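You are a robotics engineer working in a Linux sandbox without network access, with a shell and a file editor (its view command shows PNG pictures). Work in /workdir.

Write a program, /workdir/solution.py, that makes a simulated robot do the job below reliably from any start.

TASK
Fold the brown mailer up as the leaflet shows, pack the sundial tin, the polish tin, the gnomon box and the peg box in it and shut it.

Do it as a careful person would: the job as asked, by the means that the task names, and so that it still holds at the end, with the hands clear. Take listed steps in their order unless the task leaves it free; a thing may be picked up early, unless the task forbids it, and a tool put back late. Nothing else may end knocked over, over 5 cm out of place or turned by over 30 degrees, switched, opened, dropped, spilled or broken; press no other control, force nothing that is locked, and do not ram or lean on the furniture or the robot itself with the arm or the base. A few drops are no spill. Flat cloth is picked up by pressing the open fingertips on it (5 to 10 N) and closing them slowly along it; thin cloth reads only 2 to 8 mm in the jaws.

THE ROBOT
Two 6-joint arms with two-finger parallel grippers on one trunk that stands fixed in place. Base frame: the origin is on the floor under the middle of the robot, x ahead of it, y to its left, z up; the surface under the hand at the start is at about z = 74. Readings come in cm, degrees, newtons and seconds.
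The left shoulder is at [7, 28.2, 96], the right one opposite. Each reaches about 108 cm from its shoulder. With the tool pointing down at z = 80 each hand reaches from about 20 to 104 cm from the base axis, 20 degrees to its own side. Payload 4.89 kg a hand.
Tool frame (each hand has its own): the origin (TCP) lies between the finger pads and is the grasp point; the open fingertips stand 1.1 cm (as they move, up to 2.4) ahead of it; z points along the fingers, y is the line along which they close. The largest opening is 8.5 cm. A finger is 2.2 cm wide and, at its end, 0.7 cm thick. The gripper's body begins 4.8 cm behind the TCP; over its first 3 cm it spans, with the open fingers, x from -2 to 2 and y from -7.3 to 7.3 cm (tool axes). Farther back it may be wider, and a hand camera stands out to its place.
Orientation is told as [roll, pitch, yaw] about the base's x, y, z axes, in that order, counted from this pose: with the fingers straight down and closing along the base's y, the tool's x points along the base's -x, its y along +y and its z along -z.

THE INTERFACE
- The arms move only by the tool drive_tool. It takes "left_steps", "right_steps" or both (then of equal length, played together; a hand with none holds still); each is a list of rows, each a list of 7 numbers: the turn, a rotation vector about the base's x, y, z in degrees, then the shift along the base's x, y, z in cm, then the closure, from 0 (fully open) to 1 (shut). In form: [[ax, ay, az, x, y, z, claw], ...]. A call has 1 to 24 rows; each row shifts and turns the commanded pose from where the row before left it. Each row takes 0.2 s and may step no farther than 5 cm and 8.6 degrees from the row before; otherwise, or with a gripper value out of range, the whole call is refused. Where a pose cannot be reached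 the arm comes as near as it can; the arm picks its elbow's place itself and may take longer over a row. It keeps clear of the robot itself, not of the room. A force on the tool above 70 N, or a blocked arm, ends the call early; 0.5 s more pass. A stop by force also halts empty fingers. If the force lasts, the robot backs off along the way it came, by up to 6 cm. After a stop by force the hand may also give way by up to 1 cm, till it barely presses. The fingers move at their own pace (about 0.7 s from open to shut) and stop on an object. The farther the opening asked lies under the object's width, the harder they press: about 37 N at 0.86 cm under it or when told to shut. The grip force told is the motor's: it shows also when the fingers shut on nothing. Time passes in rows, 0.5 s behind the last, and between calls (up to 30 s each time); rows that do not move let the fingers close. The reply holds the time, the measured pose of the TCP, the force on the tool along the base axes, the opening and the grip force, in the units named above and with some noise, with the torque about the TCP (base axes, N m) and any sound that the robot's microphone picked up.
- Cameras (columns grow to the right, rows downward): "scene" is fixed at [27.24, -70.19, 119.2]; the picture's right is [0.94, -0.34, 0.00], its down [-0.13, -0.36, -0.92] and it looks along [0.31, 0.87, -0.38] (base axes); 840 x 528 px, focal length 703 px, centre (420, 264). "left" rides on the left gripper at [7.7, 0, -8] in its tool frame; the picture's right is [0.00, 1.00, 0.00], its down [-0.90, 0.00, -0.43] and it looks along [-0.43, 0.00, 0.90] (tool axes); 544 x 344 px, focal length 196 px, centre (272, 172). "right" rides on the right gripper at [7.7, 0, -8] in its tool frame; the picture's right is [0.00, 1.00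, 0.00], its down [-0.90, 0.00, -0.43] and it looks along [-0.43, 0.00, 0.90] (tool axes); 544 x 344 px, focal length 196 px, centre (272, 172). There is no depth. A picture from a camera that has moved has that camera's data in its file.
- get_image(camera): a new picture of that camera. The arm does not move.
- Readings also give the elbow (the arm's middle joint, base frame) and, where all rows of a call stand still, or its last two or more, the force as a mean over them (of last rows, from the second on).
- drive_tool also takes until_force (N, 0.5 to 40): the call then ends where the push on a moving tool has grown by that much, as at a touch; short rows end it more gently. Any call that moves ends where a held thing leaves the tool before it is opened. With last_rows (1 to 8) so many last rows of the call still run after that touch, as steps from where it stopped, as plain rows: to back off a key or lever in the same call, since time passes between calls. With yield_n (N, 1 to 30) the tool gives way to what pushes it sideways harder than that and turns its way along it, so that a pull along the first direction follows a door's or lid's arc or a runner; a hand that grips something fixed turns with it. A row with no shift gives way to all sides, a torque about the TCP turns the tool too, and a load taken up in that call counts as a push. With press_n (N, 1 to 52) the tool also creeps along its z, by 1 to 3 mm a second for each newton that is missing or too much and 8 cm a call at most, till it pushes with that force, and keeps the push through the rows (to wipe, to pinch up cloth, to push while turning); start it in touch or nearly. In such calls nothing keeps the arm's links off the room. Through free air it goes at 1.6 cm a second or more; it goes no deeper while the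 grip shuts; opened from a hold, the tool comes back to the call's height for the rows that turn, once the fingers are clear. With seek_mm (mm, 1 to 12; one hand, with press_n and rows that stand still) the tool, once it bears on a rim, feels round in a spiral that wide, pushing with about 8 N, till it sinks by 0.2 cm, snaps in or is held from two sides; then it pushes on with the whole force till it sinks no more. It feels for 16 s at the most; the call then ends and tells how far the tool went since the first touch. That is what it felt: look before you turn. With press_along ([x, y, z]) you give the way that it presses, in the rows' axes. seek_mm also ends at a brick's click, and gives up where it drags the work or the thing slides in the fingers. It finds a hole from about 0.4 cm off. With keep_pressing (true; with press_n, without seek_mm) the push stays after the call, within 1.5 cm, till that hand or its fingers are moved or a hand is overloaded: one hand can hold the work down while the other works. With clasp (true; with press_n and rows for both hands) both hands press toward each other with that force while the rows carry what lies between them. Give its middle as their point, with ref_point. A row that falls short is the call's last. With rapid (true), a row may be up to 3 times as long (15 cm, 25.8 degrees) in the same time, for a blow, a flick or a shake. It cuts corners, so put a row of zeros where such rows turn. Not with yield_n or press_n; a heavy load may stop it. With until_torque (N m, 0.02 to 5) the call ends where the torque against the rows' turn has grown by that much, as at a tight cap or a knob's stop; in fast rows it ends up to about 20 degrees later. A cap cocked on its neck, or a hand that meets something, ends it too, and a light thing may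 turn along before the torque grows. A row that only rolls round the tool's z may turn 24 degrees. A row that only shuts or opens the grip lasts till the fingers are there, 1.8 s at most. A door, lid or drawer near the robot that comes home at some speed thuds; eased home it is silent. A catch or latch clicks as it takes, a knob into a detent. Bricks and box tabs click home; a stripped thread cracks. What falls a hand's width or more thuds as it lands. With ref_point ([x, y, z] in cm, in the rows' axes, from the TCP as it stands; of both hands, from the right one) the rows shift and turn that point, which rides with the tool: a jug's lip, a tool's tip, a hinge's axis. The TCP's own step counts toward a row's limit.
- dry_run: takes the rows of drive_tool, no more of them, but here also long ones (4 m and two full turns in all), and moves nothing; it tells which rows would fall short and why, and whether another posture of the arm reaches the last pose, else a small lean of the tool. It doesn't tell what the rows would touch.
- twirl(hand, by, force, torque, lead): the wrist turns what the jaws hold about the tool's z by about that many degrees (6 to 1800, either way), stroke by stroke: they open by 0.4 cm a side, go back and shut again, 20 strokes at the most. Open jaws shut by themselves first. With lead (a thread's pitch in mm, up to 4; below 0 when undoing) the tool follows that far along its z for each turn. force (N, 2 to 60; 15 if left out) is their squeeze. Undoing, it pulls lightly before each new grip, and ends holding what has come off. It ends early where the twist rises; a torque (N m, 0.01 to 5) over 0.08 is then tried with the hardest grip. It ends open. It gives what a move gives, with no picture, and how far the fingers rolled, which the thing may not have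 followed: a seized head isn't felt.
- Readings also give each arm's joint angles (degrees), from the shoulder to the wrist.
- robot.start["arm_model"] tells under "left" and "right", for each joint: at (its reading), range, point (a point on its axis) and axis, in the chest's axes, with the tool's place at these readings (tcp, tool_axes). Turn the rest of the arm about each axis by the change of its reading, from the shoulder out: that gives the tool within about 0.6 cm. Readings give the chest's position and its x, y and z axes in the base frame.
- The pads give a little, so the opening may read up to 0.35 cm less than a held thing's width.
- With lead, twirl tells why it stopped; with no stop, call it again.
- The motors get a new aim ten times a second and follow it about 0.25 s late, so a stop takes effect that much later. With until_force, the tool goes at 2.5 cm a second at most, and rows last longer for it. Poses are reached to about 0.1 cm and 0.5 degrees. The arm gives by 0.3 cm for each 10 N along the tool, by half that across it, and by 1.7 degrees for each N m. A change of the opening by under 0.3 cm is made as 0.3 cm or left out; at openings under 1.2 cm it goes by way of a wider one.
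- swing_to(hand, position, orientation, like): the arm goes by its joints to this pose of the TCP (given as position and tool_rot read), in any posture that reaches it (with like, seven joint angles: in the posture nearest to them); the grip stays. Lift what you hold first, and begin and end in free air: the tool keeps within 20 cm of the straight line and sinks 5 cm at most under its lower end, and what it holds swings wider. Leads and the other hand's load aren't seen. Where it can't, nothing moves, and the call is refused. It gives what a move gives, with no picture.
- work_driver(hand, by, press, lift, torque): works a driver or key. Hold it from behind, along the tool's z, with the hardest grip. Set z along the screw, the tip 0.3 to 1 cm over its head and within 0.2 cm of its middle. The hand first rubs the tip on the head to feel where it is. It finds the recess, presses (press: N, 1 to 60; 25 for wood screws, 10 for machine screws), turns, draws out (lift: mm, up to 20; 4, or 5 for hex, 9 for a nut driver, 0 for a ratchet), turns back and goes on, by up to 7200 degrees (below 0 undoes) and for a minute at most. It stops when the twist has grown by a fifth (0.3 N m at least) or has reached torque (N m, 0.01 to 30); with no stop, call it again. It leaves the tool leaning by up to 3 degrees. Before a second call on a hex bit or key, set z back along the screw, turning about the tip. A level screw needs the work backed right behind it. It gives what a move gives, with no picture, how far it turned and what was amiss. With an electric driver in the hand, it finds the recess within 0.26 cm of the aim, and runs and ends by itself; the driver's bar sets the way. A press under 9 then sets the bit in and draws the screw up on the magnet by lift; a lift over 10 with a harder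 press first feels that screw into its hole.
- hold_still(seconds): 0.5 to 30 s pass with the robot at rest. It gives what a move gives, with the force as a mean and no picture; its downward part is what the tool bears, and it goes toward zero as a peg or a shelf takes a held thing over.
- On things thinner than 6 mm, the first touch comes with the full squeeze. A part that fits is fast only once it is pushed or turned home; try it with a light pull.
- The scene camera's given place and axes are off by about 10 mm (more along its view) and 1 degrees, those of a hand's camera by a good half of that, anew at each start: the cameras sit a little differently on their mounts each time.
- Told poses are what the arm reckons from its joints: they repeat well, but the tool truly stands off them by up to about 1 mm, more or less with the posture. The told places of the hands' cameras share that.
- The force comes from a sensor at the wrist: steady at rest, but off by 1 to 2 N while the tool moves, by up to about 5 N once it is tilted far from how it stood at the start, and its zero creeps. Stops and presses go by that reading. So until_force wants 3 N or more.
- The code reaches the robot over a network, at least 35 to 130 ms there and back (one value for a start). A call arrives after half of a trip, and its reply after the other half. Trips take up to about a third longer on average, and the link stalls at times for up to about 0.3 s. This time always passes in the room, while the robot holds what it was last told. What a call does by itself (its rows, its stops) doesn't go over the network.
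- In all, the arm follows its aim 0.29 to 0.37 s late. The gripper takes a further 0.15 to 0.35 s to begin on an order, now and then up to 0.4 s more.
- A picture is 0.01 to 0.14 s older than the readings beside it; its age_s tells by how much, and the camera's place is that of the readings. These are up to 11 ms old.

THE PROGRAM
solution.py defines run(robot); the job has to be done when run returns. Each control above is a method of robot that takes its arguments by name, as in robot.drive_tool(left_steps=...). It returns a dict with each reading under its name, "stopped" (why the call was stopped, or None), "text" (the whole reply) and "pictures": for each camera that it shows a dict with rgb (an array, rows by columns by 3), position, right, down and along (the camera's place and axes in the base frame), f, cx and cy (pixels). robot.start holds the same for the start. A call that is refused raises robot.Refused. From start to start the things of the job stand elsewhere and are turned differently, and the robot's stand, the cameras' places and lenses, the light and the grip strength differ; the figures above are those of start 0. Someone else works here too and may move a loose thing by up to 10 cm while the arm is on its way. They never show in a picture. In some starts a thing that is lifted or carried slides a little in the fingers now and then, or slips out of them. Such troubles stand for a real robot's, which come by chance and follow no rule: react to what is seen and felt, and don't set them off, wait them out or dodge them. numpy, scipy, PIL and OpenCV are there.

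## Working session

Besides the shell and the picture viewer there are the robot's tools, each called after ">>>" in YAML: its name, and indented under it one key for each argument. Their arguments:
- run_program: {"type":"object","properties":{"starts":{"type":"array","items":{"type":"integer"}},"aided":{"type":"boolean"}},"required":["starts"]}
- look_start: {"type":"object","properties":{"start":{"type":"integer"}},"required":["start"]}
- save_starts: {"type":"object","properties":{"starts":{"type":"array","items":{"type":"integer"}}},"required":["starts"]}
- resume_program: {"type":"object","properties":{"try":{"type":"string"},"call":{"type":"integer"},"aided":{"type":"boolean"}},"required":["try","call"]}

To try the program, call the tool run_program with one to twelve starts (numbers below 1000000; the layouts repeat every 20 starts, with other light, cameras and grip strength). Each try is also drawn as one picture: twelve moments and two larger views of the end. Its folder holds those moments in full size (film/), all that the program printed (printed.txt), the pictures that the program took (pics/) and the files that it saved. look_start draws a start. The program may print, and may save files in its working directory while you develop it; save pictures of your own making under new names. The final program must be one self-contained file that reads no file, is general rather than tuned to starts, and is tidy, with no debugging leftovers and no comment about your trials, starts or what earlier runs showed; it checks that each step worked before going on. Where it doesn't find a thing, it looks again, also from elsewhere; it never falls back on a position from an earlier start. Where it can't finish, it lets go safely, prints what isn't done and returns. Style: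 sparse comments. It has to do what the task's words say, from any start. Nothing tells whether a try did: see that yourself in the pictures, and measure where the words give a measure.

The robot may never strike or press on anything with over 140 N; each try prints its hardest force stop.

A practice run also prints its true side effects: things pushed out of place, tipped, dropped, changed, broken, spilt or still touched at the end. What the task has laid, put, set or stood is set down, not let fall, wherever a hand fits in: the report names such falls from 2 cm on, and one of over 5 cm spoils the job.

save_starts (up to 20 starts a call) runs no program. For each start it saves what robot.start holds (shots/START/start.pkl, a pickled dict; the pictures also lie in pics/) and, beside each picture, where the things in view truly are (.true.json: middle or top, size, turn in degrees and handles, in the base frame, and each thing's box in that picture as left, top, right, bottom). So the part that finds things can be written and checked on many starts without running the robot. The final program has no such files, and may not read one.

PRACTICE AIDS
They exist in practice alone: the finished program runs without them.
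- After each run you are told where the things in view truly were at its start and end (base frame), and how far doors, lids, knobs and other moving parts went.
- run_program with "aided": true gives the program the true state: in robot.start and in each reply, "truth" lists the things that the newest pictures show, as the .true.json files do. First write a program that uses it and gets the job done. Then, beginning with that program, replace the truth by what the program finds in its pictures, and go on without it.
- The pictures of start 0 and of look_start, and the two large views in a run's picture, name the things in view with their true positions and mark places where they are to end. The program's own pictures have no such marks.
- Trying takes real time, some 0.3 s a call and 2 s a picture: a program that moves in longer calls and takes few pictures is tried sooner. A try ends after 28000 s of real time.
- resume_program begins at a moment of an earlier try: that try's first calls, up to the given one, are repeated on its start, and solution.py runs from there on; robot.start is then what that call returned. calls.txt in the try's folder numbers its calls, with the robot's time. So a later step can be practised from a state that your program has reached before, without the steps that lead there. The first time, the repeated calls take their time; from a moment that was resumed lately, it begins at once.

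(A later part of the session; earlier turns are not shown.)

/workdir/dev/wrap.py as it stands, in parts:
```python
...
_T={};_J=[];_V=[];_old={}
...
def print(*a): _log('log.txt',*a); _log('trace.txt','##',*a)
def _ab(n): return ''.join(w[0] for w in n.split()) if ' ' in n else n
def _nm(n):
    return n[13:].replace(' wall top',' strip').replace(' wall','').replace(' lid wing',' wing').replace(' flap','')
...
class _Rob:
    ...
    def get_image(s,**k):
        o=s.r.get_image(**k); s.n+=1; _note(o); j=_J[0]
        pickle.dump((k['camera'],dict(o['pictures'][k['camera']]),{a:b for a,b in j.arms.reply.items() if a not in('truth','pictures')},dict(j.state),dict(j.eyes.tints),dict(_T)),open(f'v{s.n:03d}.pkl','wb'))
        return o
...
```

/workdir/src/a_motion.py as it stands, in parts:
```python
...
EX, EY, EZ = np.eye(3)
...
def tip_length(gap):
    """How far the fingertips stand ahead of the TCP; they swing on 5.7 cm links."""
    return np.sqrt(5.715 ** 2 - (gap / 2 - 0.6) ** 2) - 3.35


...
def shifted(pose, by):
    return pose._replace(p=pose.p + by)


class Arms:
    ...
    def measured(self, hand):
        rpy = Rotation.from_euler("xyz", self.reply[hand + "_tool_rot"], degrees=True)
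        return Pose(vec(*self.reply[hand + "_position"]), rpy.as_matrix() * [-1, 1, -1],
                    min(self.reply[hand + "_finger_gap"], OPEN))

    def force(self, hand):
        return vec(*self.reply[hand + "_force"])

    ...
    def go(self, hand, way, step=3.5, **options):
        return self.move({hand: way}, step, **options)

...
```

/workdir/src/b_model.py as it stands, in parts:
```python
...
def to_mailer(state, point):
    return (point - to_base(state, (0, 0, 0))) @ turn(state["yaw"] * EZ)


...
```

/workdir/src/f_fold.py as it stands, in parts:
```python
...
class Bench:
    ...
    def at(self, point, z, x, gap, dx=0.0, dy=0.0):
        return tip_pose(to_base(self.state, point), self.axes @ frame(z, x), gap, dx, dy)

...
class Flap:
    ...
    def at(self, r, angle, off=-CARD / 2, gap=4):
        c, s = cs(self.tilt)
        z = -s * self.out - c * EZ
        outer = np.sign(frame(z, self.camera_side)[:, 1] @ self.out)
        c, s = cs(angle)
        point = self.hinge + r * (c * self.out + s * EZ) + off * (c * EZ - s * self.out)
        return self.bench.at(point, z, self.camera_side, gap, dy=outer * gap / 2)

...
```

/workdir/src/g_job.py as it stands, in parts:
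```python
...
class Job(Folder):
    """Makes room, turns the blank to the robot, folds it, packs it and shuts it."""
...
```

>>> run_program:
  starts: [18,11,12]
  aided: true

```text
start 18: the program ran to its end; ended at 855 s after 398 calls; force stops 0; side effects: none; picture: runs/039_start18/film.png
truly, at the start (base frame, cm): brown mailer middle [55.9, -6.7, 74.1], turned -89.0 degrees; sundial tin middle [54.3, -35.0, 74.9], turned -158.0 degrees; brown mailer inside top [56.3, -6.7, 74.3], turned -89.0 degrees; polish tin middle [67.1, -25.7, 74.9], turned 157.0 degrees; gnomon box middle [55.2, 33.8, 74.8], turned 89.0 degrees; peg box middle [59.8, 22.7, 74.8], turned -44.0 degrees; brown mailer right wall top middle [56.1, -22.2, 74.1], turned to 0.0 degrees (shut 90.0, open 0.0); brown mailer right outer wall middle [56.1, -19.0, 74.1], turned to -0.0 degrees (shut 90.0, open 0.0); brown mailer right front ear middle [47.4, -18.4, 74.1], turned to -0.0 degrees (shut 90.0, open 0.0); brown mailer right inner wall middle [56.1, -25.4, 74.1], turned to 0.0 degrees (shut 90.0, open 0.0); brown mailer right back ear middle [64.7, -18.2, 74.1], turned to 0.0 degrees (shut 90.0, open 0.0); brown mailer front wall middle [47.1, -6.8, 74.1], turned to 0.0 degrees (shut 90.0, open 0.0); brown mailer left inner wall middle [55.7, 11.9, 74.1], turned to 0.0 degrees (shut 90.0, open 0.0); brown mailer back wall middle [64.7, -6.6, 74.1], turned to -0.0 degrees (shut 90.0, open 0.0); brown mailer left wall top middle [55.7, 8.8, 74.1], turned to 0.0 degrees (shut 90.0, open 0.0); brown mailer left back ear middle [64.4, 5.0, 74.1], turned to 0.0 degrees (shut 90.0, open 0.0)
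truly, at the end (base frame, cm): brown mailer middle [53.2, 0.4, 74.1], turned -88.0 degrees; sundial tin middle [54.3, -35.0, 74.9], turned -158.0 degrees; brown mailer inside top [53.6, 0.4, 74.3], turned -88.0 degrees; polish tin middle [67.3, -27.8, 74.9], turned 157.0 degrees; gnomon box middle [55.2, 33.8, 74.8], turned 89.0 degrees; peg box middle [65.6, 28.8, 74.8], turned 0.0 degrees; brown mailer left lid wing middle [59.6, 10.9, 85.8], turned to -1.4 degrees (shut 90.0, open 0.0); brown mailer right lid wing middle [60.1, -9.8, 85.8], turned to 0.1 degrees (shut 90.0, open 0.0); brown mailer tuck flap middle [60.1, 0.6, 93.9], turned to 4.9 degrees (shut 90.0, open 0.0); brown mailer right wall top middle [53.5, -8.6, 80.1], turned to 70.0 degrees (shut 90.0, open 0.0); brown mailer left wall top middle [53.0, 9.4, 79.9], turned to 91.4 degrees (shut 90.0, open 0.0); brown mailer lid middle [59.8, 0.6, 85.7], turned to -1.5 degrees (shut 90.0, open 0.0); brown mailer right front ear middle [50.1, -8.7, 77.0], turned to 89.5 degrees (shut 90.0, open 0.0); brown mailer left front ear middle [49.6, 9.3, 77.0], turned to 89.5 degrees (shut 90.0, open 0.0); brown mailer left outer wall middle [53.0, 9.7, 77.1], turned to 89.5 degrees (shut 90.0, open 0.0); brown mailer right inner wall middle [53.5, -8.1, 77.3], turned to 105.9 degrees (shut 90.0, open 0.0)
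truly, parts that move: brown mailer right wall top turns from 90 (shut) to 0 (open) degrees: 0 at the start, 0 to 98.9 on the way, 70 at the end; brown mailer right outer wall turns from 90 (shut) to 0 (open) degrees: -0 at the start, -0 to 90.4 on the way, 89.6 at the end; brown mailer right front ear turns from 90 (shut) to 0 (open) degrees: -0 at the start, -0 to 137.3 on the way, 89.5 at the end; brown mailer right inner wall turns from 90 (shut) to 0 (open) degrees: 0 at the start, 0 to 110.1 on the way, 105.9 at the end; brown mailer right back ear turns from 90 (shut) to 0 (open) degrees: 0 at the start, 0 to 144.7 on the way, 89.5 at the end; brown mailer front wall turns from 90 (shut) to 0 (open) degrees: 0 at the start, 0 to 123.1 on the way, 87.5 at the end; brown mailer left inner wall turns from 90 (shut) to 0 (open) degrees: 0 at the start, 0 to 109.9 on the way, 87.9 at the end; brown mailer back wall turns from 90 (shut) to 0 (open) degrees: -0 at the start, -0 to 125.1 on the way, 87.5 at the end

start 11: the program ran to its end; ended at 926 s after 422 calls; force stops 0; side effects: none; picture: runs/039_start11/film.png
truly, at the start (base frame, cm): brown mailer middle [40.9, 3.1, 74.1], turned -67.0 degrees; sundial tin middle [46.3, -26.8, 74.9], turned 107.0 degrees; brown mailer inside top [41.2, 3.3, 74.3], turned -67.0 degrees; polish tin middle [58.9, -13.8, 74.9], turned 177.0 degrees; gnomon box middle [43.5, 38.9, 74.8], turned -4.0 degrees; peg box middle [58.9, 27.2, 74.8], turned 16.0 degrees; brown mailer left lid wing middle [53.1, 19.4, 74.1], turned to 0.0 degrees (shut 90.0, open 0.0); brown mailer right inner wall middle [48.1, -14.1, 74.1], turned to 0.0 degrees (shut 90.0, open 0.0); brown mailer right wall top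 middle [46.9, -11.2, 74.1], turned to 0.0 degrees (shut 90.0, open 0.0); brown mailer right outer wall middle [45.6, -8.2, 74.1], turned to -0.0 degrees (shut 90.0, open 0.0); brown mailer left back ear middle [44.4, 17.2, 74.1], turned to 0.0 degrees (shut 90.0, open 0.0); brown mailer tuck flap middle [64.6, 13.1, 74.1], turned to -0.0 degrees (shut 90.0, open 0.0); brown mailer right back ear middle [53.3, -4.2, 74.1], turned to 0.0 degrees (shut 90.0, open 0.0); brown mailer lid middle [56.9, 9.9, 74.1], turned to -0.0 degrees (shut 90.0, open 0.0); brown mailer right front ear middle [37.4, -10.9, 74.1], turned to -0.0 degrees (shut 90.0, open 0.0); brown mailer right lid wing middle [61.1, 0.4, 74.1], turned to 0.0 degrees (shut 90.0, open 0.0)
truly, at the end (base frame, cm): brown mailer middle [43.4, 2.2, 74.1], turned -89.0 degrees; sundial tin middle [51.0, -27.8, 74.9], turned 107.0 degrees; brown mailer inside top [43.8, 2.2, 74.3], turned -89.0 degrees; polish tin middle [60.1, -25.5, 74.9], turned 177.0 degrees; gnomon box middle [43.5, 38.9, 74.8], turned -4.0 degrees; peg box middle [58.9, 30.8, 74.8], turned 0.0 degrees; brown mailer left lid wing middle [49.6, 12.7, 85.8], turned to -1.4 degrees (shut 90.0, open 0.0); brown mailer right lid wing middle [50.1, -8.0, 85.8], turned to 0.1 degrees (shut 90.0, open 0.0); brown mailer tuck flap middle [50.2, 2.4, 93.9], turned to 4.7 degrees (shut 90.0, open 0.0); brown mailer right wall top middle [43.6, -6.8, 80.1], turned to 70.1 degrees (shut 90.0, open 0.0); brown mailer left inner wall middle [43.0, 15.1, 78.2], turned to 32.4 degrees (shut 90.0, open 0.0); brown mailer lid middle [49.8, 2.4, 85.7], turned to -1.5 degrees (shut 90.0, open 0.0); brown mailer left front ear middle [39.8, 11.5, 76.9],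 turned to 81.1 degrees (shut 90.0, open 0.0); brown mailer right inner wall middle [43.6, -6.3, 77.3], turned to 105.7 degrees (shut 90.0, open 0.0); brown mailer right outer wall middle [43.6, -7.1, 77.1], turned to 89.6 degrees (shut 90.0, open 0.0); brown mailer left wall top middle [43.0, 17.1, 75.8], turned to 87.0 degrees (shut 90.0, open 0.0)
truly, parts that move: brown mailer left lid wing turns from 90 (shut) to 0 (open) degrees: 0 at the start, -1.8 to 0.2 on the way, -1.4 at the end; brown mailer right inner wall turns from 90 (shut) to 0 (open) degrees: 0 at the start, 0 to 108.2 on the way, 105.7 at the end; brown mailer right wall top turns from 90 (shut) to 0 (open) degrees: 0 at the start, 0 to 98.7 on the way, 70.1 at the end; brown mailer right outer wall turns from 90 (shut) to 0 (open) degrees: -0 at the start, -0 to 90.6 on the way, 89.6 at the end; brown mailer left back ear turns from 90 (shut) to 0 (open) degrees: 0 at the start, 0 to 143.4 on the way, 83.1 at the end; brown mailer tuck flap turns from 90 (shut) to 0 (open) degrees: -0 at the start, -38.6 to 89.6 on the way, 4.7 at the end; brown mailer right back ear turns from 90 (shut) to 0 (open) degrees: 0 at the start, 0 to 143.8 on the way, 89.5 at the end; brown mailer lid turns from 90 (shut) to 0 (open) degrees: -0 at the start, -4 to 7.2 on the way, -1.5 at the end

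start 12: the program ran to its end; ended at 261 s after 158 calls; force stops 0; side effects: order box lid is still touched; picture: runs/039_start12/film.png
truly, at the start (base frame, cm): brown mailer middle [66.8, -7.7, 74.1], turned 80.0 degrees; sundial tin middle [63.9, -36.5, 74.9], turned -78.0 degrees; brown mailer inside top [66.4, -7.6, 74.3], turned 80.0 degrees; polish tin middle [79.8, -31.7, 74.9], turned 149.0 degrees; gnomon box middle [53.3, 16.5, 74.8], turned 95.0 degrees; peg box middle [65.8, 30.3, 74.8], turned 179.0 degrees; brown mailer left inner wall middle [63.5, -26.0, 74.1], turned to 0.0 degrees (shut 90.0, open 0.0); brown mailer left back ear middle [56.2, -17.6, 74.1], turned to 0.0 degrees (shut 90.0, open 0.0); brown mailer left wall top middle [64.1, -22.9, 74.1], turned to 0.0 degrees (shut 90.0, open 0.0); brown mailer left outer wall middle [64.7, -19.7, 74.1], turned to -0.0 degrees (shut 90.0, open 0.0); brown mailer left lid wing middle [47.7, -14.7, 74.1], turned to 0.0 degrees (shut 90.0, open 0.0); brown mailer right lid wing middle [51.3, 5.6, 74.1], turned to 0.0 degrees (shut 90.0, open 0.0); brown mailer right back ear middle [60.3, 5.3, 74.1], turned to 0.0 degrees (shut 90.0, open 0.0); brown mailer left front ear middle [73.3, -20.6, 74.1], turned to -0.0 degrees (shut 90.0, open 0.0); brown mailer right inner wall middle [70.1, 10.7, 74.1], turned to 0.0 degrees (shut 90.0, open 0.0); brown mailer right wall top middle [69.5, 7.6, 74.1], turned to 0.0 degrees (shut 90.0, open 0.0)
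truly, at the end (base frame, cm): brown mailer middle [60.0, 0.5, 74.2], turned -88.0 degrees; sundial tin middle [63.9, -36.5, 74.9], turned -78.0 degrees; brown mailer inside top [60.4, 0.6, 74.3], turned -88.0 degrees; polish tin middle [79.8, -31.7, 74.9], turned 149.0 degrees; gnomon box middle [54.3, 35.1, 74.8], turned -180.0 degrees; peg box middle [65.6, 34.8, 74.8], turned -180.0 degrees; brown mailer lid middle [77.4, 1.0, 74.1], turned to 0.0 degrees (shut 90.0, open 0.0); brown mailer left lid wing middle [77.2, 11.3, 74.2], turned to 0.1 degrees (shut 90.0, open 0.0); brown mailer tuck flap middle [85.7, 1.2, 74.2], turned to 0.0 degrees (shut 90.0, open 0.0); brown mailer back wall middle [68.8, 0.8, 74.2], turned to -0.0 degrees (shut 90.0, open 0.0); brown mailer right lid wing middle [77.8, -9.3, 74.2], turned to 0.1 degrees (shut 90.0, open 0.0); brown mailer left back ear middle [68.3, 12.4, 74.2], turned to 0.0 degrees (shut 90.0, open 0.0); brown mailer right back ear middle [68.9, -10.8, 74.2], turned to 0.1 degrees (shut 90.0, open 0.0); brown mailer left outer wall middle [59.6, 12.8, 74.2], turned to 0.0 degrees (shut 90.0, open 0.0); leaflet middle [106.9, -3.9, 87.3], turned -89.0 degrees; brown mailer left wall top middle [59.5, 16.0, 74.2], turned to 0.1 degrees (shut 90.0, open 0.0)
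truly, parts that move: brown mailer left inner wall turns from 90 (shut) to 0 (open) degrees: 0 at the start, 0 to 0 on the way, 0 at the end; brown mailer left back ear turns from 90 (shut) to 0 (open) degrees: 0 at the start, 0 to 0.2 on the way, 0 at the end; brown mailer left wall top turns from 90 (shut) to 0 (open) degrees: 0 at the start, 0 to 0.1 on the way, 0.1 at the end; brown mailer left outer wall turns from 90 (shut) to 0 (open) degrees: -0 at the start, -0 to -0 on the way, 0 at the end; brown mailer left lid wing turns from 90 (shut) to 0 (open) degrees: 0 at the start, 0 to 0.1 on the way, 0.1 at the end; brown mailer right lid wing turns from 90 (shut) to 0 (open) degrees: 0 at the start, 0 to 0.1 on the way, 0.1 at the end; brown mailer right back ear turns from 90 (shut) to 0 (open) degrees: 0 at the start, 0 to 0.1 on the way, 0.1 at the end; brown mailer left front ear turns from 90 (shut) to 0 (open) degrees: -0 at the start, -0 to 0.1 on the way, 0.1 at the end
```

```bash
cd /workdir; ./G | cut -c1-200
```

```text
== 039_start11
0 STEP 0 c0 find the things
15 look c15 [0.96, 0.95] (40.8,3.1,-67.3) err(-0.10,-0.03,-0.3) 
15 z73.95 edge 28.0 right -36.0 depth 72.8
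15 STEP 1 c15 turn the mailer to the robot
40 set sundial tin [50.8 -28. 73.95] [51.0, -27.8, 74.9]
65 set polish tin [59.6 -25.6 73.95] [60.1, -25.5, 74.9]
93 set peg box [58.8 30.8 73.95] [58.9, 30.8, 74.8]
114 look c70 [0.73, 0.98] (39.0,2.0,-85.5) err(-0.10,-0.02,-0.5) 
130 look c80 [0.56, 0.97] (38.8,2.0,-88.0) err(-0.13,-0.02,-0.0) 
130 STEP 2 c80 raise the back wall
230 look c115 [0.95, 0.93] (38.1,1.9,-88.0) err(-0.10,-0.09,-0.0) back68/69 tuck0/5
230 STEP 3 c115 make room at the front
248 look c125 [0.72, 0.95] (42.5,2.0,-90.0) err(-0.05,-0.00,0.0) tuck0/5
248 STEP 4 c125 raise the front wall
319 look c152 [0.83, 0.94] (42.8,2.6,-89.1) err(-0.06,-0.02,-0.1) front72/73 back59/60 tuck0/5
319 STEP 5 c152 fold the right ears in
379 look c175 [0.95, 0.95] (42.8,2.9,-89.2) err(-0.10,-0.03,-0.2) front68/68 back62/63 tuck0/5 rfe83/80 rbe85/83
379 STEP 6 c175 fold the left ears in
441 look c198 [0.94, 0.96] (42.9,2.6,-89.2) err(-0.02,-0.03,-0.2) tuck0/5 lfe81/81 lbe85/83 rfe84/80
441 STEP 7 c198 raise the right wall
510 look c228 [0.91, 0.93] (42.9,2.9,-89.2) err(-0.02,-0.04,-0.2) tuck0/5 rfe84/80 ro46/49 rs9/1 ri6/9
510 STEP 8 c228 raise the left wall
578 look c257 [0.94, 0.9] (42.9,2.6,-89.1) err(-0.05,-0.01,-0.1) tuck0/5 lo48/48 ls7/3 li3/8 rfe84/80 rs9/1 ri6/9
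578 STEP 9 c257 lock the right wall
658 look c290 [0.92] (42.9,2.4,-89.4) err(-0.16,-0.07,-0.4) front83 back81 tuck0/5 ls7/3 li2/8 rfe82/90 rbe82 ro91/90 rs90/70 ri89/108
658 STEP 10 c290 lock the left wall
726 look c323 [0.94, 0.93] (43.0,2.5,-89.3) err(-0.10,0.01,-0.3) tuck0/5 lfe81/90 lbe81/90 lo90/90 ls55/70 li57/107 rfe81/90 rs90/70 ri89/106
796 look c358 [0.92, 0.89] (43.1,2.6,-89.3) err(-0.10,0.01,-0.3) tuck0/5 lo50 ls54/46 li60/65 rfe80/90 rs91/70 ri89/106
864 look c391 [0.8, 0.93] (43.2,2.2,-88.9) err(-0.09,-0.02,0.1) front89 back84 tuck0/5 lo11 ls63 li59/32 rfe82/90 rbe81/90 rs91/70 ri89/106
926 look c422 [0.54, 0.9] (43.2,2.1,-89.0) err(-0.16,-0.05,0.0) lid2/-2 tuck0/5 lbe85/83 li59/32 rfe83/90 rbe81/90 rs91/70 ri89/106
926 FAILED Trouble(the fold did not hold)
== 039_start12
0 STEP 0 c0 find the things
14 look c15 [0.95, 0.91] (66.7,-7.6,79.9) err(-0.05,0.11,-0.1) 
14 z73.98 edge 48.0 right -46.0 depth 95.2
14 STEP 1 c15 turn the mailer to the robot
40 set gnomon box [54.4 35.2 73.98] [54.3, 35.1, 74.8]
64 set peg box [65.6 34.8 73.98] [65.6, 34.8, 74.8]
86 look c55 [0.7, 0.96] (69.9,-1.4,80.0) err(-0.09,0.08,-0.0) 
116 look c74 [0.85, 0.14, 0.98, 0.97] (68.2,-4.5,39.1) err(-0.07,0.04,0.1) 
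136 look c84 [0.96, 0.98] (66.3,-5.5,9.6) err(-0.02,0.07,-0.4) 
165 look c103 [0.76, 0.11, 0.98, 0.95] (63.7,-5.0,-18.3) err(-0.05,0.05,-0.3) 
182 look c113 [0.88, 0.98] (61.8,-3.8,-41.9) err(-0.12,0.12,0.1) 
212 look c132 [0.63, 0.38, 0.97, 0.97] (60.8,-1.3,-76.0) err(-0.09,0.04,-0.0) 
228 look c142 [0.67, 0.97] (60.0,-0.2,-86.9) err(-0.03,0.09,0.1) 
245 look c152 [0.68, 0.98] (59.9,-0.1,-88.7) err(-0.04,0.09,0.3) 
245 STEP 2 c152 raise the back wall
260 Folding the back: a pose was out of reach.
261 FAILED Blocked(a pose was out of reach)
== 039_start18
0 STEP 0 c0 find the things
14 look c15 [0.97, 0.97] (55.9,-6.7,-89.3) err(-0.01,0.01,-0.3) 
14 z73.94 edge 38.0 right -46.0 depth 85.6
14 STEP 1 c15 turn the mailer to the robot
36 set peg box [65.2 28.8 73.94] [65.6, 28.8, 74.8]
56 look c40 [0.8, 0.97] (51.2,-0.4,-89.6) err(0.02,0.05,-0.6) 
72 look c50 [0.71, 0.97] (50.4,-0.1,-89.8) err(0.02,0.01,0.2) 
72 STEP 2 c50 raise the back wall
170 look c86 [0.99, 0.95] (49.8,-0.3,-89.7) err(-0.01,0.03,0.3) back69/69 tuck3/5
170 STEP 3 c86 make room at the front
192 set polish tin [67.2 -28. 73.94] [67.3, -27.8, 74.9]
212 look c111 [0.77, 0.94] (52.5,-0.2,-90.3) err(-0.05,0.00,-0.3) 
212 STEP 4 c111 raise the front wall
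280 look c138 [0.74, 0.94] (53.0,0.3,-88.8) err(-0.03,0.04,0.2) front72/73 back59/59
280 STEP 5 c138 fold the right ears in
339 look c161 [0.96, 0.95] (53.0,0.7,-88.8) err(-0.04,0.05,0.2) front68/68 rfe82/79 rbe87/84
339 STEP 6 c161 fold the left ears in
398 look c184 [0.9, 0.95] (53.0,0.4,-88.8) err(0.01,0.00,0.2) back62/63 lfe82/81 lbe86/83 rfe82/79 rbe88/84
398 STEP 7 c184 raise the right wall
465 look c213 [0.92, 0.94] (53.1,0.7,-88.8) err(-0.04,-0.03,0.2) lbe86/83 rfe82/79 rbe88/84 ro47/49 rs8/3 ri6/9
465 STEP 8 c213 raise the left wall
532 look c240 [0.88, 0.9] (53.1,0.3,-88.8) err(-0.03,0.02,0.2) lo47/49 ls9/8 li4/3 rfe83/79 rbe88/84 rs8/3 ri6/9
532 STEP 9 c240 lock the right wall
614 look c273 [0.87] (53.1,0.2,-89.2) err(-0.04,0.01,-0.2) front82 back81 rfe81/90 rbe82 ro92/90 rs90/70 ri89/109
614 STEP 10 c273 lock the left wall
677 look c305 [0.83, 0.91] (53.1,0.3,-89.0) err(0.03,-0.03,0.0) lfe80/90 lbe82/90 lo90/90 ls55/70 li57/108 rfe81/90 rs90/70 ri89/107
732 c331 hold |l[-8.92 0.06 6.17] F[1 -4 31] g4.15 G7 heard: click, click
737 look c336 [0.88, 0.88] (53.1,0.3,-88.9) err(-0.09,0.04,0.1) front85 lfe83/90 lbe80/90 ls55/86 li57/94 rfe81/90 rs90/70 ri89/106
796 look c367 [0.83, 0.88] (53.1,0.4,-88.8) err(-0.07,-0.02,-0.8) back84 lid3/-2 lfe84/90 lbe81/90 ls54/91 li56/88 rfe81/90 rs91/70 ri89/106
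855 look c398 [0.79, 0.9] (53.2,0.4,-88.6) err(-0.01,-0.02,-0.6) lid3/-2 lfe85/90 lbe81/90 ls53/91 li56/88 rfe82/90 rs91/70 ri89/106
855 FAILED Trouble(the fold did not hold)
```

```bash
cd /workdir && ./G 039_start18 trace | awk '$1>=532 && $1<=735' | grep -v '##' | cut -c1-150
```

```text
532 c238 views_from |l[-16.1 -3.43 26.04] F[0 -1 0] g8.5 |r[15.54 -4.09 26.05] F[0 0 -1] g8.5 
534 c241 approach |l[-9.67 0.03 13.45] F[1 -1 0] g7.13 lbe=83 
538 c242 approach |l[-9.64 -0.03 7.21] F[1 -1 0] g7.13 
540 c243 draw_ears_together |l[-9.68 -0.04 6.28] F[0 -1 4] g7.16 
555 c244 draw_ears_together |l[-9.09 0.02 5.] F[1 -2 6] g2.33 front=88 back=87 lbe=91 lfe=89 
556 c245 draw_ears_together |l[-9.06 0.06 4.73] F[1 -2 10] g2.45 front=91 back=90 lid=-4 lw=-2 
559 c246 approach |r[24.86 -1. 15.35] F[0 0 -1] g5.52 
564 c247 approach |r[24.81 -1.04 4.38] F[0 1 0] g5.52 
568 c248 lock_side |r[13.4 -0.92 10.38] F[0 0 -1] g5.52 rs=5 ro=84 ri=11 
572 c249 lock_side |r[8.37 -0.99 7.05] F[2 0 1] g5.64 rs=44 ro=90 rfe=90 ri=23 rbe=90 
574 c250 lock_side |r[8.11 -0.98 5.56] F[-2 -1 5] g5.67 rs=69 ri=27 
575 c251 lock_side |r[7.76 -0.99 5.23] F[1 -1 3] g4.65 rs=78 ro=88 
576 c252 lock_side |r[7.83 -0.95 4.51] F[0 0 3] g4.03 rs=97 ri=24 
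578 c253 lock_side |r[7.91 -0.98 3.81] F[-1 1 3] g3.16 ri=35 
579 c254 lock_side |r[8.21 -0.93 3.42] F[1 0 5] g2.51 G2 rs=99 ro=90 ri=48 
582 c255 lock_side |r[7.82 -1. 1.38] F[-1 0 1] g3.63 ri=52 
583 c256 lock_side |r[8.19 -0.98 1.17] F[-4 1 0] g2.64 G4 ri=62 
585 c257 lock_side |r[8.48 -0.96 1.24] F[0 0 2] g2.33 G14 rs=89 ri=75 lbe=89 
587 c258 lock_side |r[8.79 -0.97 1.29] F[-1 0 2] g1.61 G5 rs=73 ri=99 
589 c259 lock_side |r[8.93 -0.96 1.28] F[-3 -1 2] g1.27 G6 rs=70 ri=106 
592 c260 lock_side |l[-9.11 -0.03 5.38] F[1 -1 0] g2.33 lbe=83 
594 c261 lock_side |r[8.97 -0.96 1.19] F[-1 0 0] g2.05 
596 c262 lock_side |r[9.05 -0.92 1.17] F[0 0 0] g0.93 G2 ri=110 lfe=81 
597 c263 lock_side |r[9.05 -0.92 1.17] F[0 0 0] g1.61 
599 c264 lock_side |r[8.75 -0.97 1.18] F[0 0 0] g3.53 
601 c265 lock_side |r[8.75 -0.95 9.16] F[0 0 -1] g3.53 
604 c266 approach |r[9.2 -0. 10.05] F[0 0 -1] g4.0 
606 c267 approach |r[9.16 0.01 6.75] F[0 0 -1] g4.0 
608 c268 hold |r[9.16 0.07 6.3] F[2 -4 27] g4.15 G6 
610 c269 back_off |l[-10.02 -0.03 8.94] F[1 -1 0] g2.33 |r[9.21 -0.05 8.7] F[-1 0 -2] g4.0 stopped in row 4 (right hand): the held thing left the tool
611 c270 back_off |l[-11.09 0.01 22.76] F[0 0 0] g2.33 |r[9.1 -0.04 22.84] F[0 0 -1] g4.0 lid=-1 
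614 c271 views_from |l[-15.98 -3.46 26.] F[0 -1 0] g8.5 |r[15.59 -4.04 26.03] F[-1 0 0] g8.5 
616 c274 approach |r[9.08 -0.03 9.97] F[0 0 0] g4.0 front=83 back=83 
618 c275 approach |r[9.1 0. 6.67] F[-1 0 0] g4.0 
620 c276 hold |r[9.07 0.06 6.29] F[2 -4 30] g4.15 G7 
623 c278 approach |l[-24.88 -1.05 15.29] F[0 -1 0] g5.52 ri=108 
628 c279 approach |l[-24.9 -1.07 4.29] F[0 0 0] g5.52 
633 c280 lock_side |l[-13.5 -1.03 10.34] F[0 0 0] g5.52 ls=11 lo=84 
636 c281 lock_side |l[-8.43 -0.93 7.05] F[-2 -1 2] g5.64 li=13 ls=54 lbe=94 lo=91 lfe=94 
638 c282 lock_side |l[-8.15 -0.93 5.42] F[0 0 4] g5.67 li=16 ls=80 lbe=91 lfe=91 
639 c283 lock_side |l[-7.84 -0.96 5.24] F[0 0 3] g4.71 ls=87 
641 c284 lock_side |l[-7.83 -0.94 4.44] F[2 -1 5] g4.09 li=33 ls=91 
643 c285 lock_side |l[-8.03 -0.96 3.7] F[2 1 0] g3.19 li=44 stopped in row 4 (left hand): the held thing left the tool; the comman
644 c286 lock_side |l[-8.03 -0.97 3.67] F[1 0 4] g3.19 |r[9.06 0.14 6.29] F[3 -5 32] g4.19 G7 lo=89 
646 c287 lock_side |l[-8.25 -0.96 3.34] F[0 0 4] g2.67 li=54 ls=93 
648 c288 lock_side |l[-7.8 -1.04 1.21] F[1 -1 2] g3.63 li=57 
650 c289 lock_side |l[-8.29 -1.03 1.15] F[-3 -1 2] g2.57 G3 li=68 
651 c290 lock_side |l[-8.45 -1.03 1.17] F[2 0 2] g2.33 G13 li=76 ls=88 lbe=89 lfe=89 
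652 c291 lock_side |l[-8.71 -1.02 1.24] F[1 -2 4] g1.8 G12 li=94 ls=76 
654 c292 lock_side |l[-8.93 -1.02 1.25] F[1 1 4] g1.33 G7 li=106 ls=70 
658 c293 lock_side |l[-8.98 -1.01 1.04] F[0 0 0] g1.95 
659 c294 lock_side |l[-9.06 -0.94 0.97] F[-1 1 0] g1.08 G5 li=109 
661 c295 lock_side |l[-8.97 -0.99 1.02] F[1 -1 0] g1.64 
663 c296 lock_side |l[-8.76 -0.97 1.02] F[1 -1 0] g3.53 
664 c297 lock_side |l[-8.72 -0.97 9.04] F[0 0 -1] g3.53 ri=106 
668 c298 approach |l[-9.06 -0. 9.91] F[0 -1 0] g4.03 
670 c299 approach |l[-9.08 -0.07 6.66] F[0 -1 0] g4.03 
672 c300 hold |l[-8.99 0.03 6.33] F[-2 -5 35] g4.25 G8 li=107 
673 c301 back_off |l[-9.07 -0.03 8.85] F[1 -1 -1] g3.04 |r[9.1 0.02 8.94] F[-1 0 -1] g4.0 stopped in row 5 (right hand): the held thing left the tool;
675 c302 back_off |l[-9.07 -0.01 22.8] F[0 0 0] g4.03 |r[9.1 -0.01 22.79] F[0 0 -1] g4.0 
677 c303 views_from |l[-15.98 -3.59 26.04] F[1 -1 0] g8.5 |r[15.7 -4.03 26.03] F[-1 0 0] g8.5 
679 c306 approach |r[9.07 -0.04 9.95] F[0 0 -1] g4.03 
681 c307 approach |r[9.07 0. 6.78] F[0 0 -1] g4.03 
684 c308 hold |r[9.07 0.07 6.28] F[3 -4 30] g4.19 G7 
687 c310 approach |l[-24.91 -1.02 15.32] F[0 0 0] g5.52 
692 c311 approach |l[-24.92 -1.05 4.36] F[0 0 -1] g5.52 
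697 c312 lock_side |l[-13.46 -1.01 10.3] F[0 0 0] g5.52 
700 c313 lock_side |l[-8.44 -0.98 6.98] F[0 0 0] g5.52 
702 c314 lock_side |l[-8.26 -0.94 5.33] F[1 0 0] g5.52 
703 c315 lock_side |l[-7.87 -0.98 5.04] F[0 0 0] g4.53 
704 c316 lock_side |l[-7.92 -1. 4.29] F[0 0 0] g3.91 
706 c317 lock_side |l[-8.05 -0.96 3.66] F[0 0 1] g3.16 li=78 ls=62 
707 c318 lock_side |l[-8.36 -0.95 3.3] F[0 0 1] g2.57 li=82 ls=69 
710 c319 lock_side |l[-7.93 -0.98 1.27] F[0 0 0] g3.69 
711 c320 lock_side |l[-8.32 -0.95 1.18] F[0 0 1] g2.48 li=91 ls=72 
712 c321 lock_side |l[-8.63 -0.99 1.15] F[-1 -2 0] g1.92 li=94 ls=75 
714 c322 lock_side |l[-8.81 -0.96 1.19] F[3 -1 2] g1.55 G4 li=100 ls=72 
715 c323 lock_side |l[-9.01 -0.94 1.22] F[2 1 2] g1.15 G3 li=108 ls=70 
717 c324 lock_side |l[-9.08 -0.99 1.15] F[1 -1 0] g2.01 
719 c325 lock_side |l[-9.1 -0.94 1.19] F[2 0 0] g0.93 G4 li=110 
721 c326 lock_side |l[-9.1 -0.98 1.12] F[0 0 0] g1.61 li=108 
722 c327 lock_side |l[-8.88 -1.01 1.18] F[0 -1 0] g3.53 
724 c328 lock_side |l[-8.89 -1.04 9.14] F[1 -1 -1] g3.53 
727 c329 approach |l[-9.05 -0.04 10.03] F[1 -1 0] g4.0 
729 c330 approach |l[-9.07 -0.02 6.77] F[1 0 0] g4.0 
732 c331 hold |l[-8.92 0.06 6.17] F[1 -4 31] g4.15 G7 li=96 ls=85 heard: click, click
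733 c332 back_off |l[-9.05 0.08 8.88] F[1 0 0] g4.0 |r[9.08 0.01 9.06] F[-1 0 -1] g4.0 li=94 stopped in row 5 (left hand): the held thing left the too
735 c333 back_off |l[-9.17 -0.05 22.86] F[1 0 0] g4.0 |r[9.1 -0.02 22.79] F[-1 0 -1] g4.0 
```

```bash
cd /workdir && ./G 039_start12 trace | awk '($1>=64 && $1<=135) || $1>245' | cut -c1-230; tail -3 runs/039_start12/calls.txt
```

```text
== 039_start12
64 c44 set_down |l[41.56 8.54 0.94] F[0 0 1] g4.24 |r[-30.95 9. 26.03] F[0 0 -1] g8.5 
64 ## set peg box [65.6 34.8 73.98] [65.6, 34.8, 74.8]
67 c45 back_off |l[41.33 9.76 22.84] F[0 0 -1] g4.24 |r[-30.95 9. 26.02] F[0 0 0] g8.5 
71 c46 slide |l[11.21 4.07 22.23] F[0 0 0] g1.52 |r[-11.36 0.05 22.36] F[0 0 0] g1.44 
73 c47 approach |l[11.27 4.05 5.22] F[0 0 1] g1.52 |r[-11.37 0.03 5.37] F[0 -1 0] g1.44 
75 c48 approach |l[11.27 4.04 0.84] F[0 0 1] g1.52 |r[-11.36 0.01 0.99] F[0 0 0] g1.44 
77 c49 slide |l[11.27 4.02 0.35] F[1 2 11] g1.56 |r[-11.35 0. 0.4] F[0 1 9] g1.44 
81 c51 slide |l[11.16 3.95 0.31] F[-4 2 10] g1.56 |r[-11.46 -0.07 0.42] F[-4 0 8] g1.48 
84 c52 back_off |l[11.36 3.99 22.62] F[0 0 -1] g1.52 |r[-11.32 0.02 22.78] F[0 0 -1] g1.44 
86 c53 views_from |l[14.03 17.02 25.96] F[1 0 0] g8.5 |r[-17.18 11.49 26.09] F[0 0 -1] g8.5 
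86 ## look c55 [0.7, 0.96] (69.9,-1.4,80.0) err(-0.09,0.08,-0.0) 
89 c56 slide |l[9.05 9.17 22.31] F[0 0 0] g1.52 |r[-8.96 -5.11 22.44] F[0 1 0] g1.48 
90 c57 approach |l[9.05 9.05 5.24] F[0 0 1] g1.52 |r[-8.98 -5.18 5.42] F[0 -1 0] g1.48 
93 c58 approach |l[9.04 9.11 0.84] F[0 0 1] g1.52 |r[-9.02 -5.15 1.04] F[1 0 0] g1.48 
95 c59 slide |l[9.03 9.09 0.34] F[0 2 9] g1.52 |r[-9. -5.15 0.41] F[-1 2 10] g1.48 
101 c61 slide |l[9.13 9.25 0.33] F[-1 4 11] g1.56 |r[-8.84 -5.22 0.4] F[4 -2 10] g1.56 
104 c62 back_off |l[9.09 9.21 22.61] F[0 -1 0] g1.48 |r[-9.06 -5.15 22.59] F[0 0 -1] g1.48 
106 c63 views_from |l[-2.03 23.42 25.99] F[0 0 0] g8.5 |r[-14.63 -5.63 26.01] F[1 1 0] g8.47 
110 c66 views_from |l[0.97 24.03 34.63] F[0 -1 -1] g8.5 |r[-13.01 -8.23 34.61] F[0 0 -1] g8.47 
112 c69 views_from |l[16.43 25.23 34.54] F[0 0 0] g8.5 |r[-3.22 -20.29 34.59] F[0 0 0] g8.47 
116 c72 views_from |l[3.03 23.4 25.95] F[1 1 0] g8.5 |r[-17.07 -1.38 25.95] F[1 0 0] g8.47 
116 ## look c74 [0.85, 0.14, 0.98, 0.97] (68.2,-4.5,39.1) err(-0.07,0.04,0.1) 
118 c75 slide |l[3.51 13.09 22.26] F[0 1 0] g1.52 |r[-3.46 -8.97 22.22] F[0 0 0] g1.52 
120 c76 approach |l[3.51 13.09 5.23] F[0 0 0] g1.52 |r[-3.52 -9.02 5.25] F[0 0 0] g1.52 
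123 c77 approach |l[3.5 13.1 0.84] F[0 0 0] g1.52 |r[-3.47 -9.04 0.8] F[1 0 1] g1.52 
125 c78 slide |l[3.47 12.99 0.33] F[-1 3 11] g1.52 |r[-3.46 -9.06 0.42] F[-2 1 11] g1.56 
130 c80 slide |l[3.43 13.01 0.33] F[-4 1 10] g1.6 |r[-3.14 -9.05 0.39] F[4 -1 9] g1.6 
133 c81 back_off |l[3.4 12.96 22.62] F[0 0 -1] g1.52 |r[-3.45 -9.07 22.65] F[0 1 -1] g1.52 
248 c153 approach |l[-0.95 17.54 10.63] F[-1 0 0] g4.01 
252 c154 approach |l[-0.98 17.56 1.44] F[-1 0 0] g4.01 
256 c155 hold |l[-0.95 17.66 0.82] F[-1 -4 29] g4.28 G6 
260 c157 approach |r[3.42 26.05 10.71] F[0 0 0] g4.01 
260 ## Folding the back: a pose was out of reach.
261 c158 back_off |l[-1.81 17.62 0.86] F[2 -1 5] g4.01 |r[3.56 26. 11.42] F[0 0 -1] g4.01 
261 ## FAILED Blocked(a pose was out of reach)
156 255.9 s get_image
157 260.3 s drive_tool
158 261.4 s drive_tool
```

```bash
cd /workdir
cat > dev/extra.py <<'E'
def exp(self):
    hand,other,k='right','left',1
    def straddle(inner, outer, z): return self.at((k * (inner + outer) / 2, -1, z), -EZ, -EY, outer - inner)
    def show(tag):
        now=self.arms.reply['time_s']; m=self.arms.measured(other)
        print(tag,to_mailer(self.state,m.p+m.R[:,2]*tip_length(m.gap)),m.gap,self.arms.force(other)[2],self.arms.measured(hand).gap,*[f"{_ab(_nm(n))}={x['now']}" for n,x in _T.items() if 'now' in x and x['t']>now-.5 and _ab(_nm(n)) in('rs','ri','front','back','ro')])
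    self.arms.aim[other]=self.arms.goal[other]=self.arms.goal[other]._replace(gap=2.38)
    for i in range(7):
        self.arms.go(hand,[straddle(8.55,9.45,1.1)]*4); show('pinch')
        self.arms.go(hand,[straddle(8.2,9.8,1.1)]*4); self.arms.robot.get_image(camera='scene'); self.arms.robot.get_image(camera='left'); show('ease')
        if self.arms.clicks: break
        self.arms.go(other,shifted(self.arms.goal[other],.12*EZ),.06)
Job.steps=lambda self:[('exp',lambda:exp(self))]*10
E
./B 99 039_start18 9
```

```text
resume at call 240
```

>>> resume_program:
  try: "039_start18"
  call: 259
  aided: true

```text
start 18: the program ran to its end; ended at 622 s after 34 calls; force stops 0; side effects: order box left front ear is still touched; order box left back ear is still touched; picture: runs/040_start18/film.png
truly, at the start (base frame, cm): brown mailer middle [55.9, -6.7, 74.1], turned -89.0 degrees; sundial tin middle [54.3, -35.0, 74.9], turned -158.0 degrees; brown mailer inside top [56.3, -6.7, 74.3], turned -89.0 degrees; polish tin middle [67.1, -25.7, 74.9], turned 157.0 degrees; gnomon box middle [55.2, 33.8, 74.8], turned 89.0 degrees; peg box middle [59.8, 22.7, 74.8], turned -44.0 degrees; brown mailer right wall top middle [56.1, -22.2, 74.1], turned to 0.0 degrees (shut 90.0, open 0.0); brown mailer right outer wall middle [56.1, -19.0, 74.1], turned to -0.0 degrees (shut 90.0, open 0.0); brown mailer right front ear middle [47.4, -18.4, 74.1], turned to -0.0 degrees (shut 90.0, open 0.0); brown mailer right inner wall middle [56.1, -25.4, 74.1], turned to 0.0 degrees (shut 90.0, open 0.0); brown mailer right back ear middle [64.7, -18.2, 74.1], turned to 0.0 degrees (shut 90.0, open 0.0); brown mailer front wall middle [47.1, -6.8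, 74.1], turned to 0.0 degrees (shut 90.0, open 0.0); brown mailer left inner wall middle [55.7, 11.9, 74.1], turned to 0.0 degrees (shut 90.0, open 0.0); brown mailer back wall middle [64.7, -6.6, 74.1], turned to -0.0 degrees (shut 90.0, open 0.0); brown mailer left wall top middle [55.7, 8.8, 74.1], turned to 0.0 degrees (shut 90.0, open 0.0); brown mailer left back ear middle [64.4, 5.0, 74.1], turned to 0.0 degrees (shut 90.0, open 0.0)
truly, at the end (base frame, cm): brown mailer middle [53.1, 0.3, 74.1], turned -89.0 degrees; sundial tin middle [54.3, -35.0, 74.9], turned -158.0 degrees; brown mailer inside top [53.5, 0.3, 74.3], turned -89.0 degrees; polish tin middle [67.3, -27.8, 74.9], turned 157.0 degrees; gnomon box middle [55.2, 33.8, 74.8], turned 89.0 degrees; peg box middle [65.6, 28.8, 74.8], turned 0.0 degrees; brown mailer right inner wall middle [53.3, -8.3, 77.2], turned to 98.6 degrees (shut 90.0, open 0.0); brown mailer right outer wall middle [53.3, -9.0, 77.1], turned to 89.6 degrees (shut 90.0, open 0.0); brown mailer right wall top middle [53.3, -8.7, 80.0], turned to 80.6 degrees (shut 90.0, open 0.0); brown mailer right front ear middle [49.9, -8.7, 77.0], turned to 89.5 degrees (shut 90.0, open 0.0); brown mailer left wall top middle [52.8, 13.7, 78.8], turned to 8.1 degrees (shut 90.0, open 0.0); brown mailer left outer wall middle [52.9, 11.6, 76.3], turned to 48.1 degrees (shut 90.0, open 0.0); brown mailer left inner wall middle [52.8, 15.4, 81.5], turned to 2.9 degrees (shut 90.0, open 0.0); brown mailer left front ear middle [49.5, 9.3, 77.0], turned to 89.1 degrees (shut 90.0, open 0.0); brown mailer left back ear middle [56.3, 9.4, 77.0], turned to 90.6 degrees (shut 90.0, open 0.0); brown mailer left lid wing middle [59.5, 10.8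, 85.8], turned to -1.5 degrees (shut 90.0, open 0.0)
truly, parts that move: brown mailer right wall top turns from 90 (shut) to 0 (open) degrees: 0 at the start, 0 to 98.9 on the way, 80.6 at the end; brown mailer right outer wall turns from 90 (shut) to 0 (open) degrees: -0 at the start, -0 to 90.4 on the way, 89.6 at the end; brown mailer right front ear turns from 90 (shut) to 0 (open) degrees: -0 at the start, -0 to 137.3 on the way, 89.5 at the end; brown mailer right inner wall turns from 90 (shut) to 0 (open) degrees: 0 at the start, 0 to 110.5 on the way, 98.6 at the end; brown mailer right back ear turns from 90 (shut) to 0 (open) degrees: 0 at the start, 0 to 144.7 on the way, 89.5 at the end; brown mailer front wall turns from 90 (shut) to 0 (open) degrees: 0 at the start, 0 to 123.1 on the way, 91.9 at the end; brown mailer left inner wall turns from 90 (shut) to 0 (open) degrees: 0 at the start, 0 to 15.7 on the way, 2.9 at the end; brown mailer back wall turns from 90 (shut) to 0 (open) degrees: -0 at the start, -0 to 125.1 on the way, 90.5 at the end
```

```bash
cd /workdir; ./G | cut -c1-200
```

```text
== 040_start18
589 STEP 9 c240 exp
590 pinch [-9.08 0.01 4.67] 2.45 8.9 1.08 ri=109.1 ro=89.9 rs=69.4
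592 ease [-9.08 0.02 4.67] 2.45 9.1 1.61 ri=108.4 ro=89.8 rs=69.6
596 pinch [-9.11 0.01 4.69] 2.45 6.6 0.93 ri=110.5 ro=90.0 rs=69.6
597 ease [-9.12 0.01 4.69] 2.45 6.6 1.61 ri=109.3 ro=89.9 rs=69.4
601 pinch [-9.14 0.12 4.72] 2.39 5.1 0.93 ri=110.2 ro=90.0 rs=69.8
602 ease [-9.14 0.11 4.72] 2.39 5.3 1.61 ri=103.4 ro=89.7 rs=75.7
606 pinch [-9.09 0.05 4.83] 2.39 4.5 0.96 ri=102.7 ro=89.7 rs=77.6
608 ease [-9.1 0.05 4.83] 2.39 4.7 1.61 ri=101.4 ro=89.6 rs=77.8
611 pinch [-9.05 -0. 4.92] 2.33 3.7 0.96 ri=101.5 ro=89.7 rs=78.8
613 ease [-9.05 -0.01 4.93] 2.33 3.9 1.61 ri=100.3 ro=89.6 rs=78.9
616 pinch [-9.11 0.02 5.01] 2.33 3.4 0.96 ri=100.6 ro=89.7 rs=79.8
617 ease [-9.11 0.02 5.01] 2.33 3.5 1.61 ri=99.3 ro=89.6 rs=79.9
620 c271 exp |r[9.04 -1.04 1.3] F[0 -1 0] g0.96 G3 heard: click, click
620 pinch [-9.09 -0.01 5.02] 2.33 2.4 0.96 ri=99.7 ro=89.7 rs=80.6
622 ease [-9.1 -0. 5.02] 2.33 2.4 1.61 ri=98.6 ro=89.6 rs=80.6
622 END (sun, ([35.34, 0.48, 0.96])) (pol, ([28.42, 13.63, 0.96])) (gno, ([-33.43, 2.84, 0.86])) (peg, ([-28.21, 13.13, 0.86]))
```

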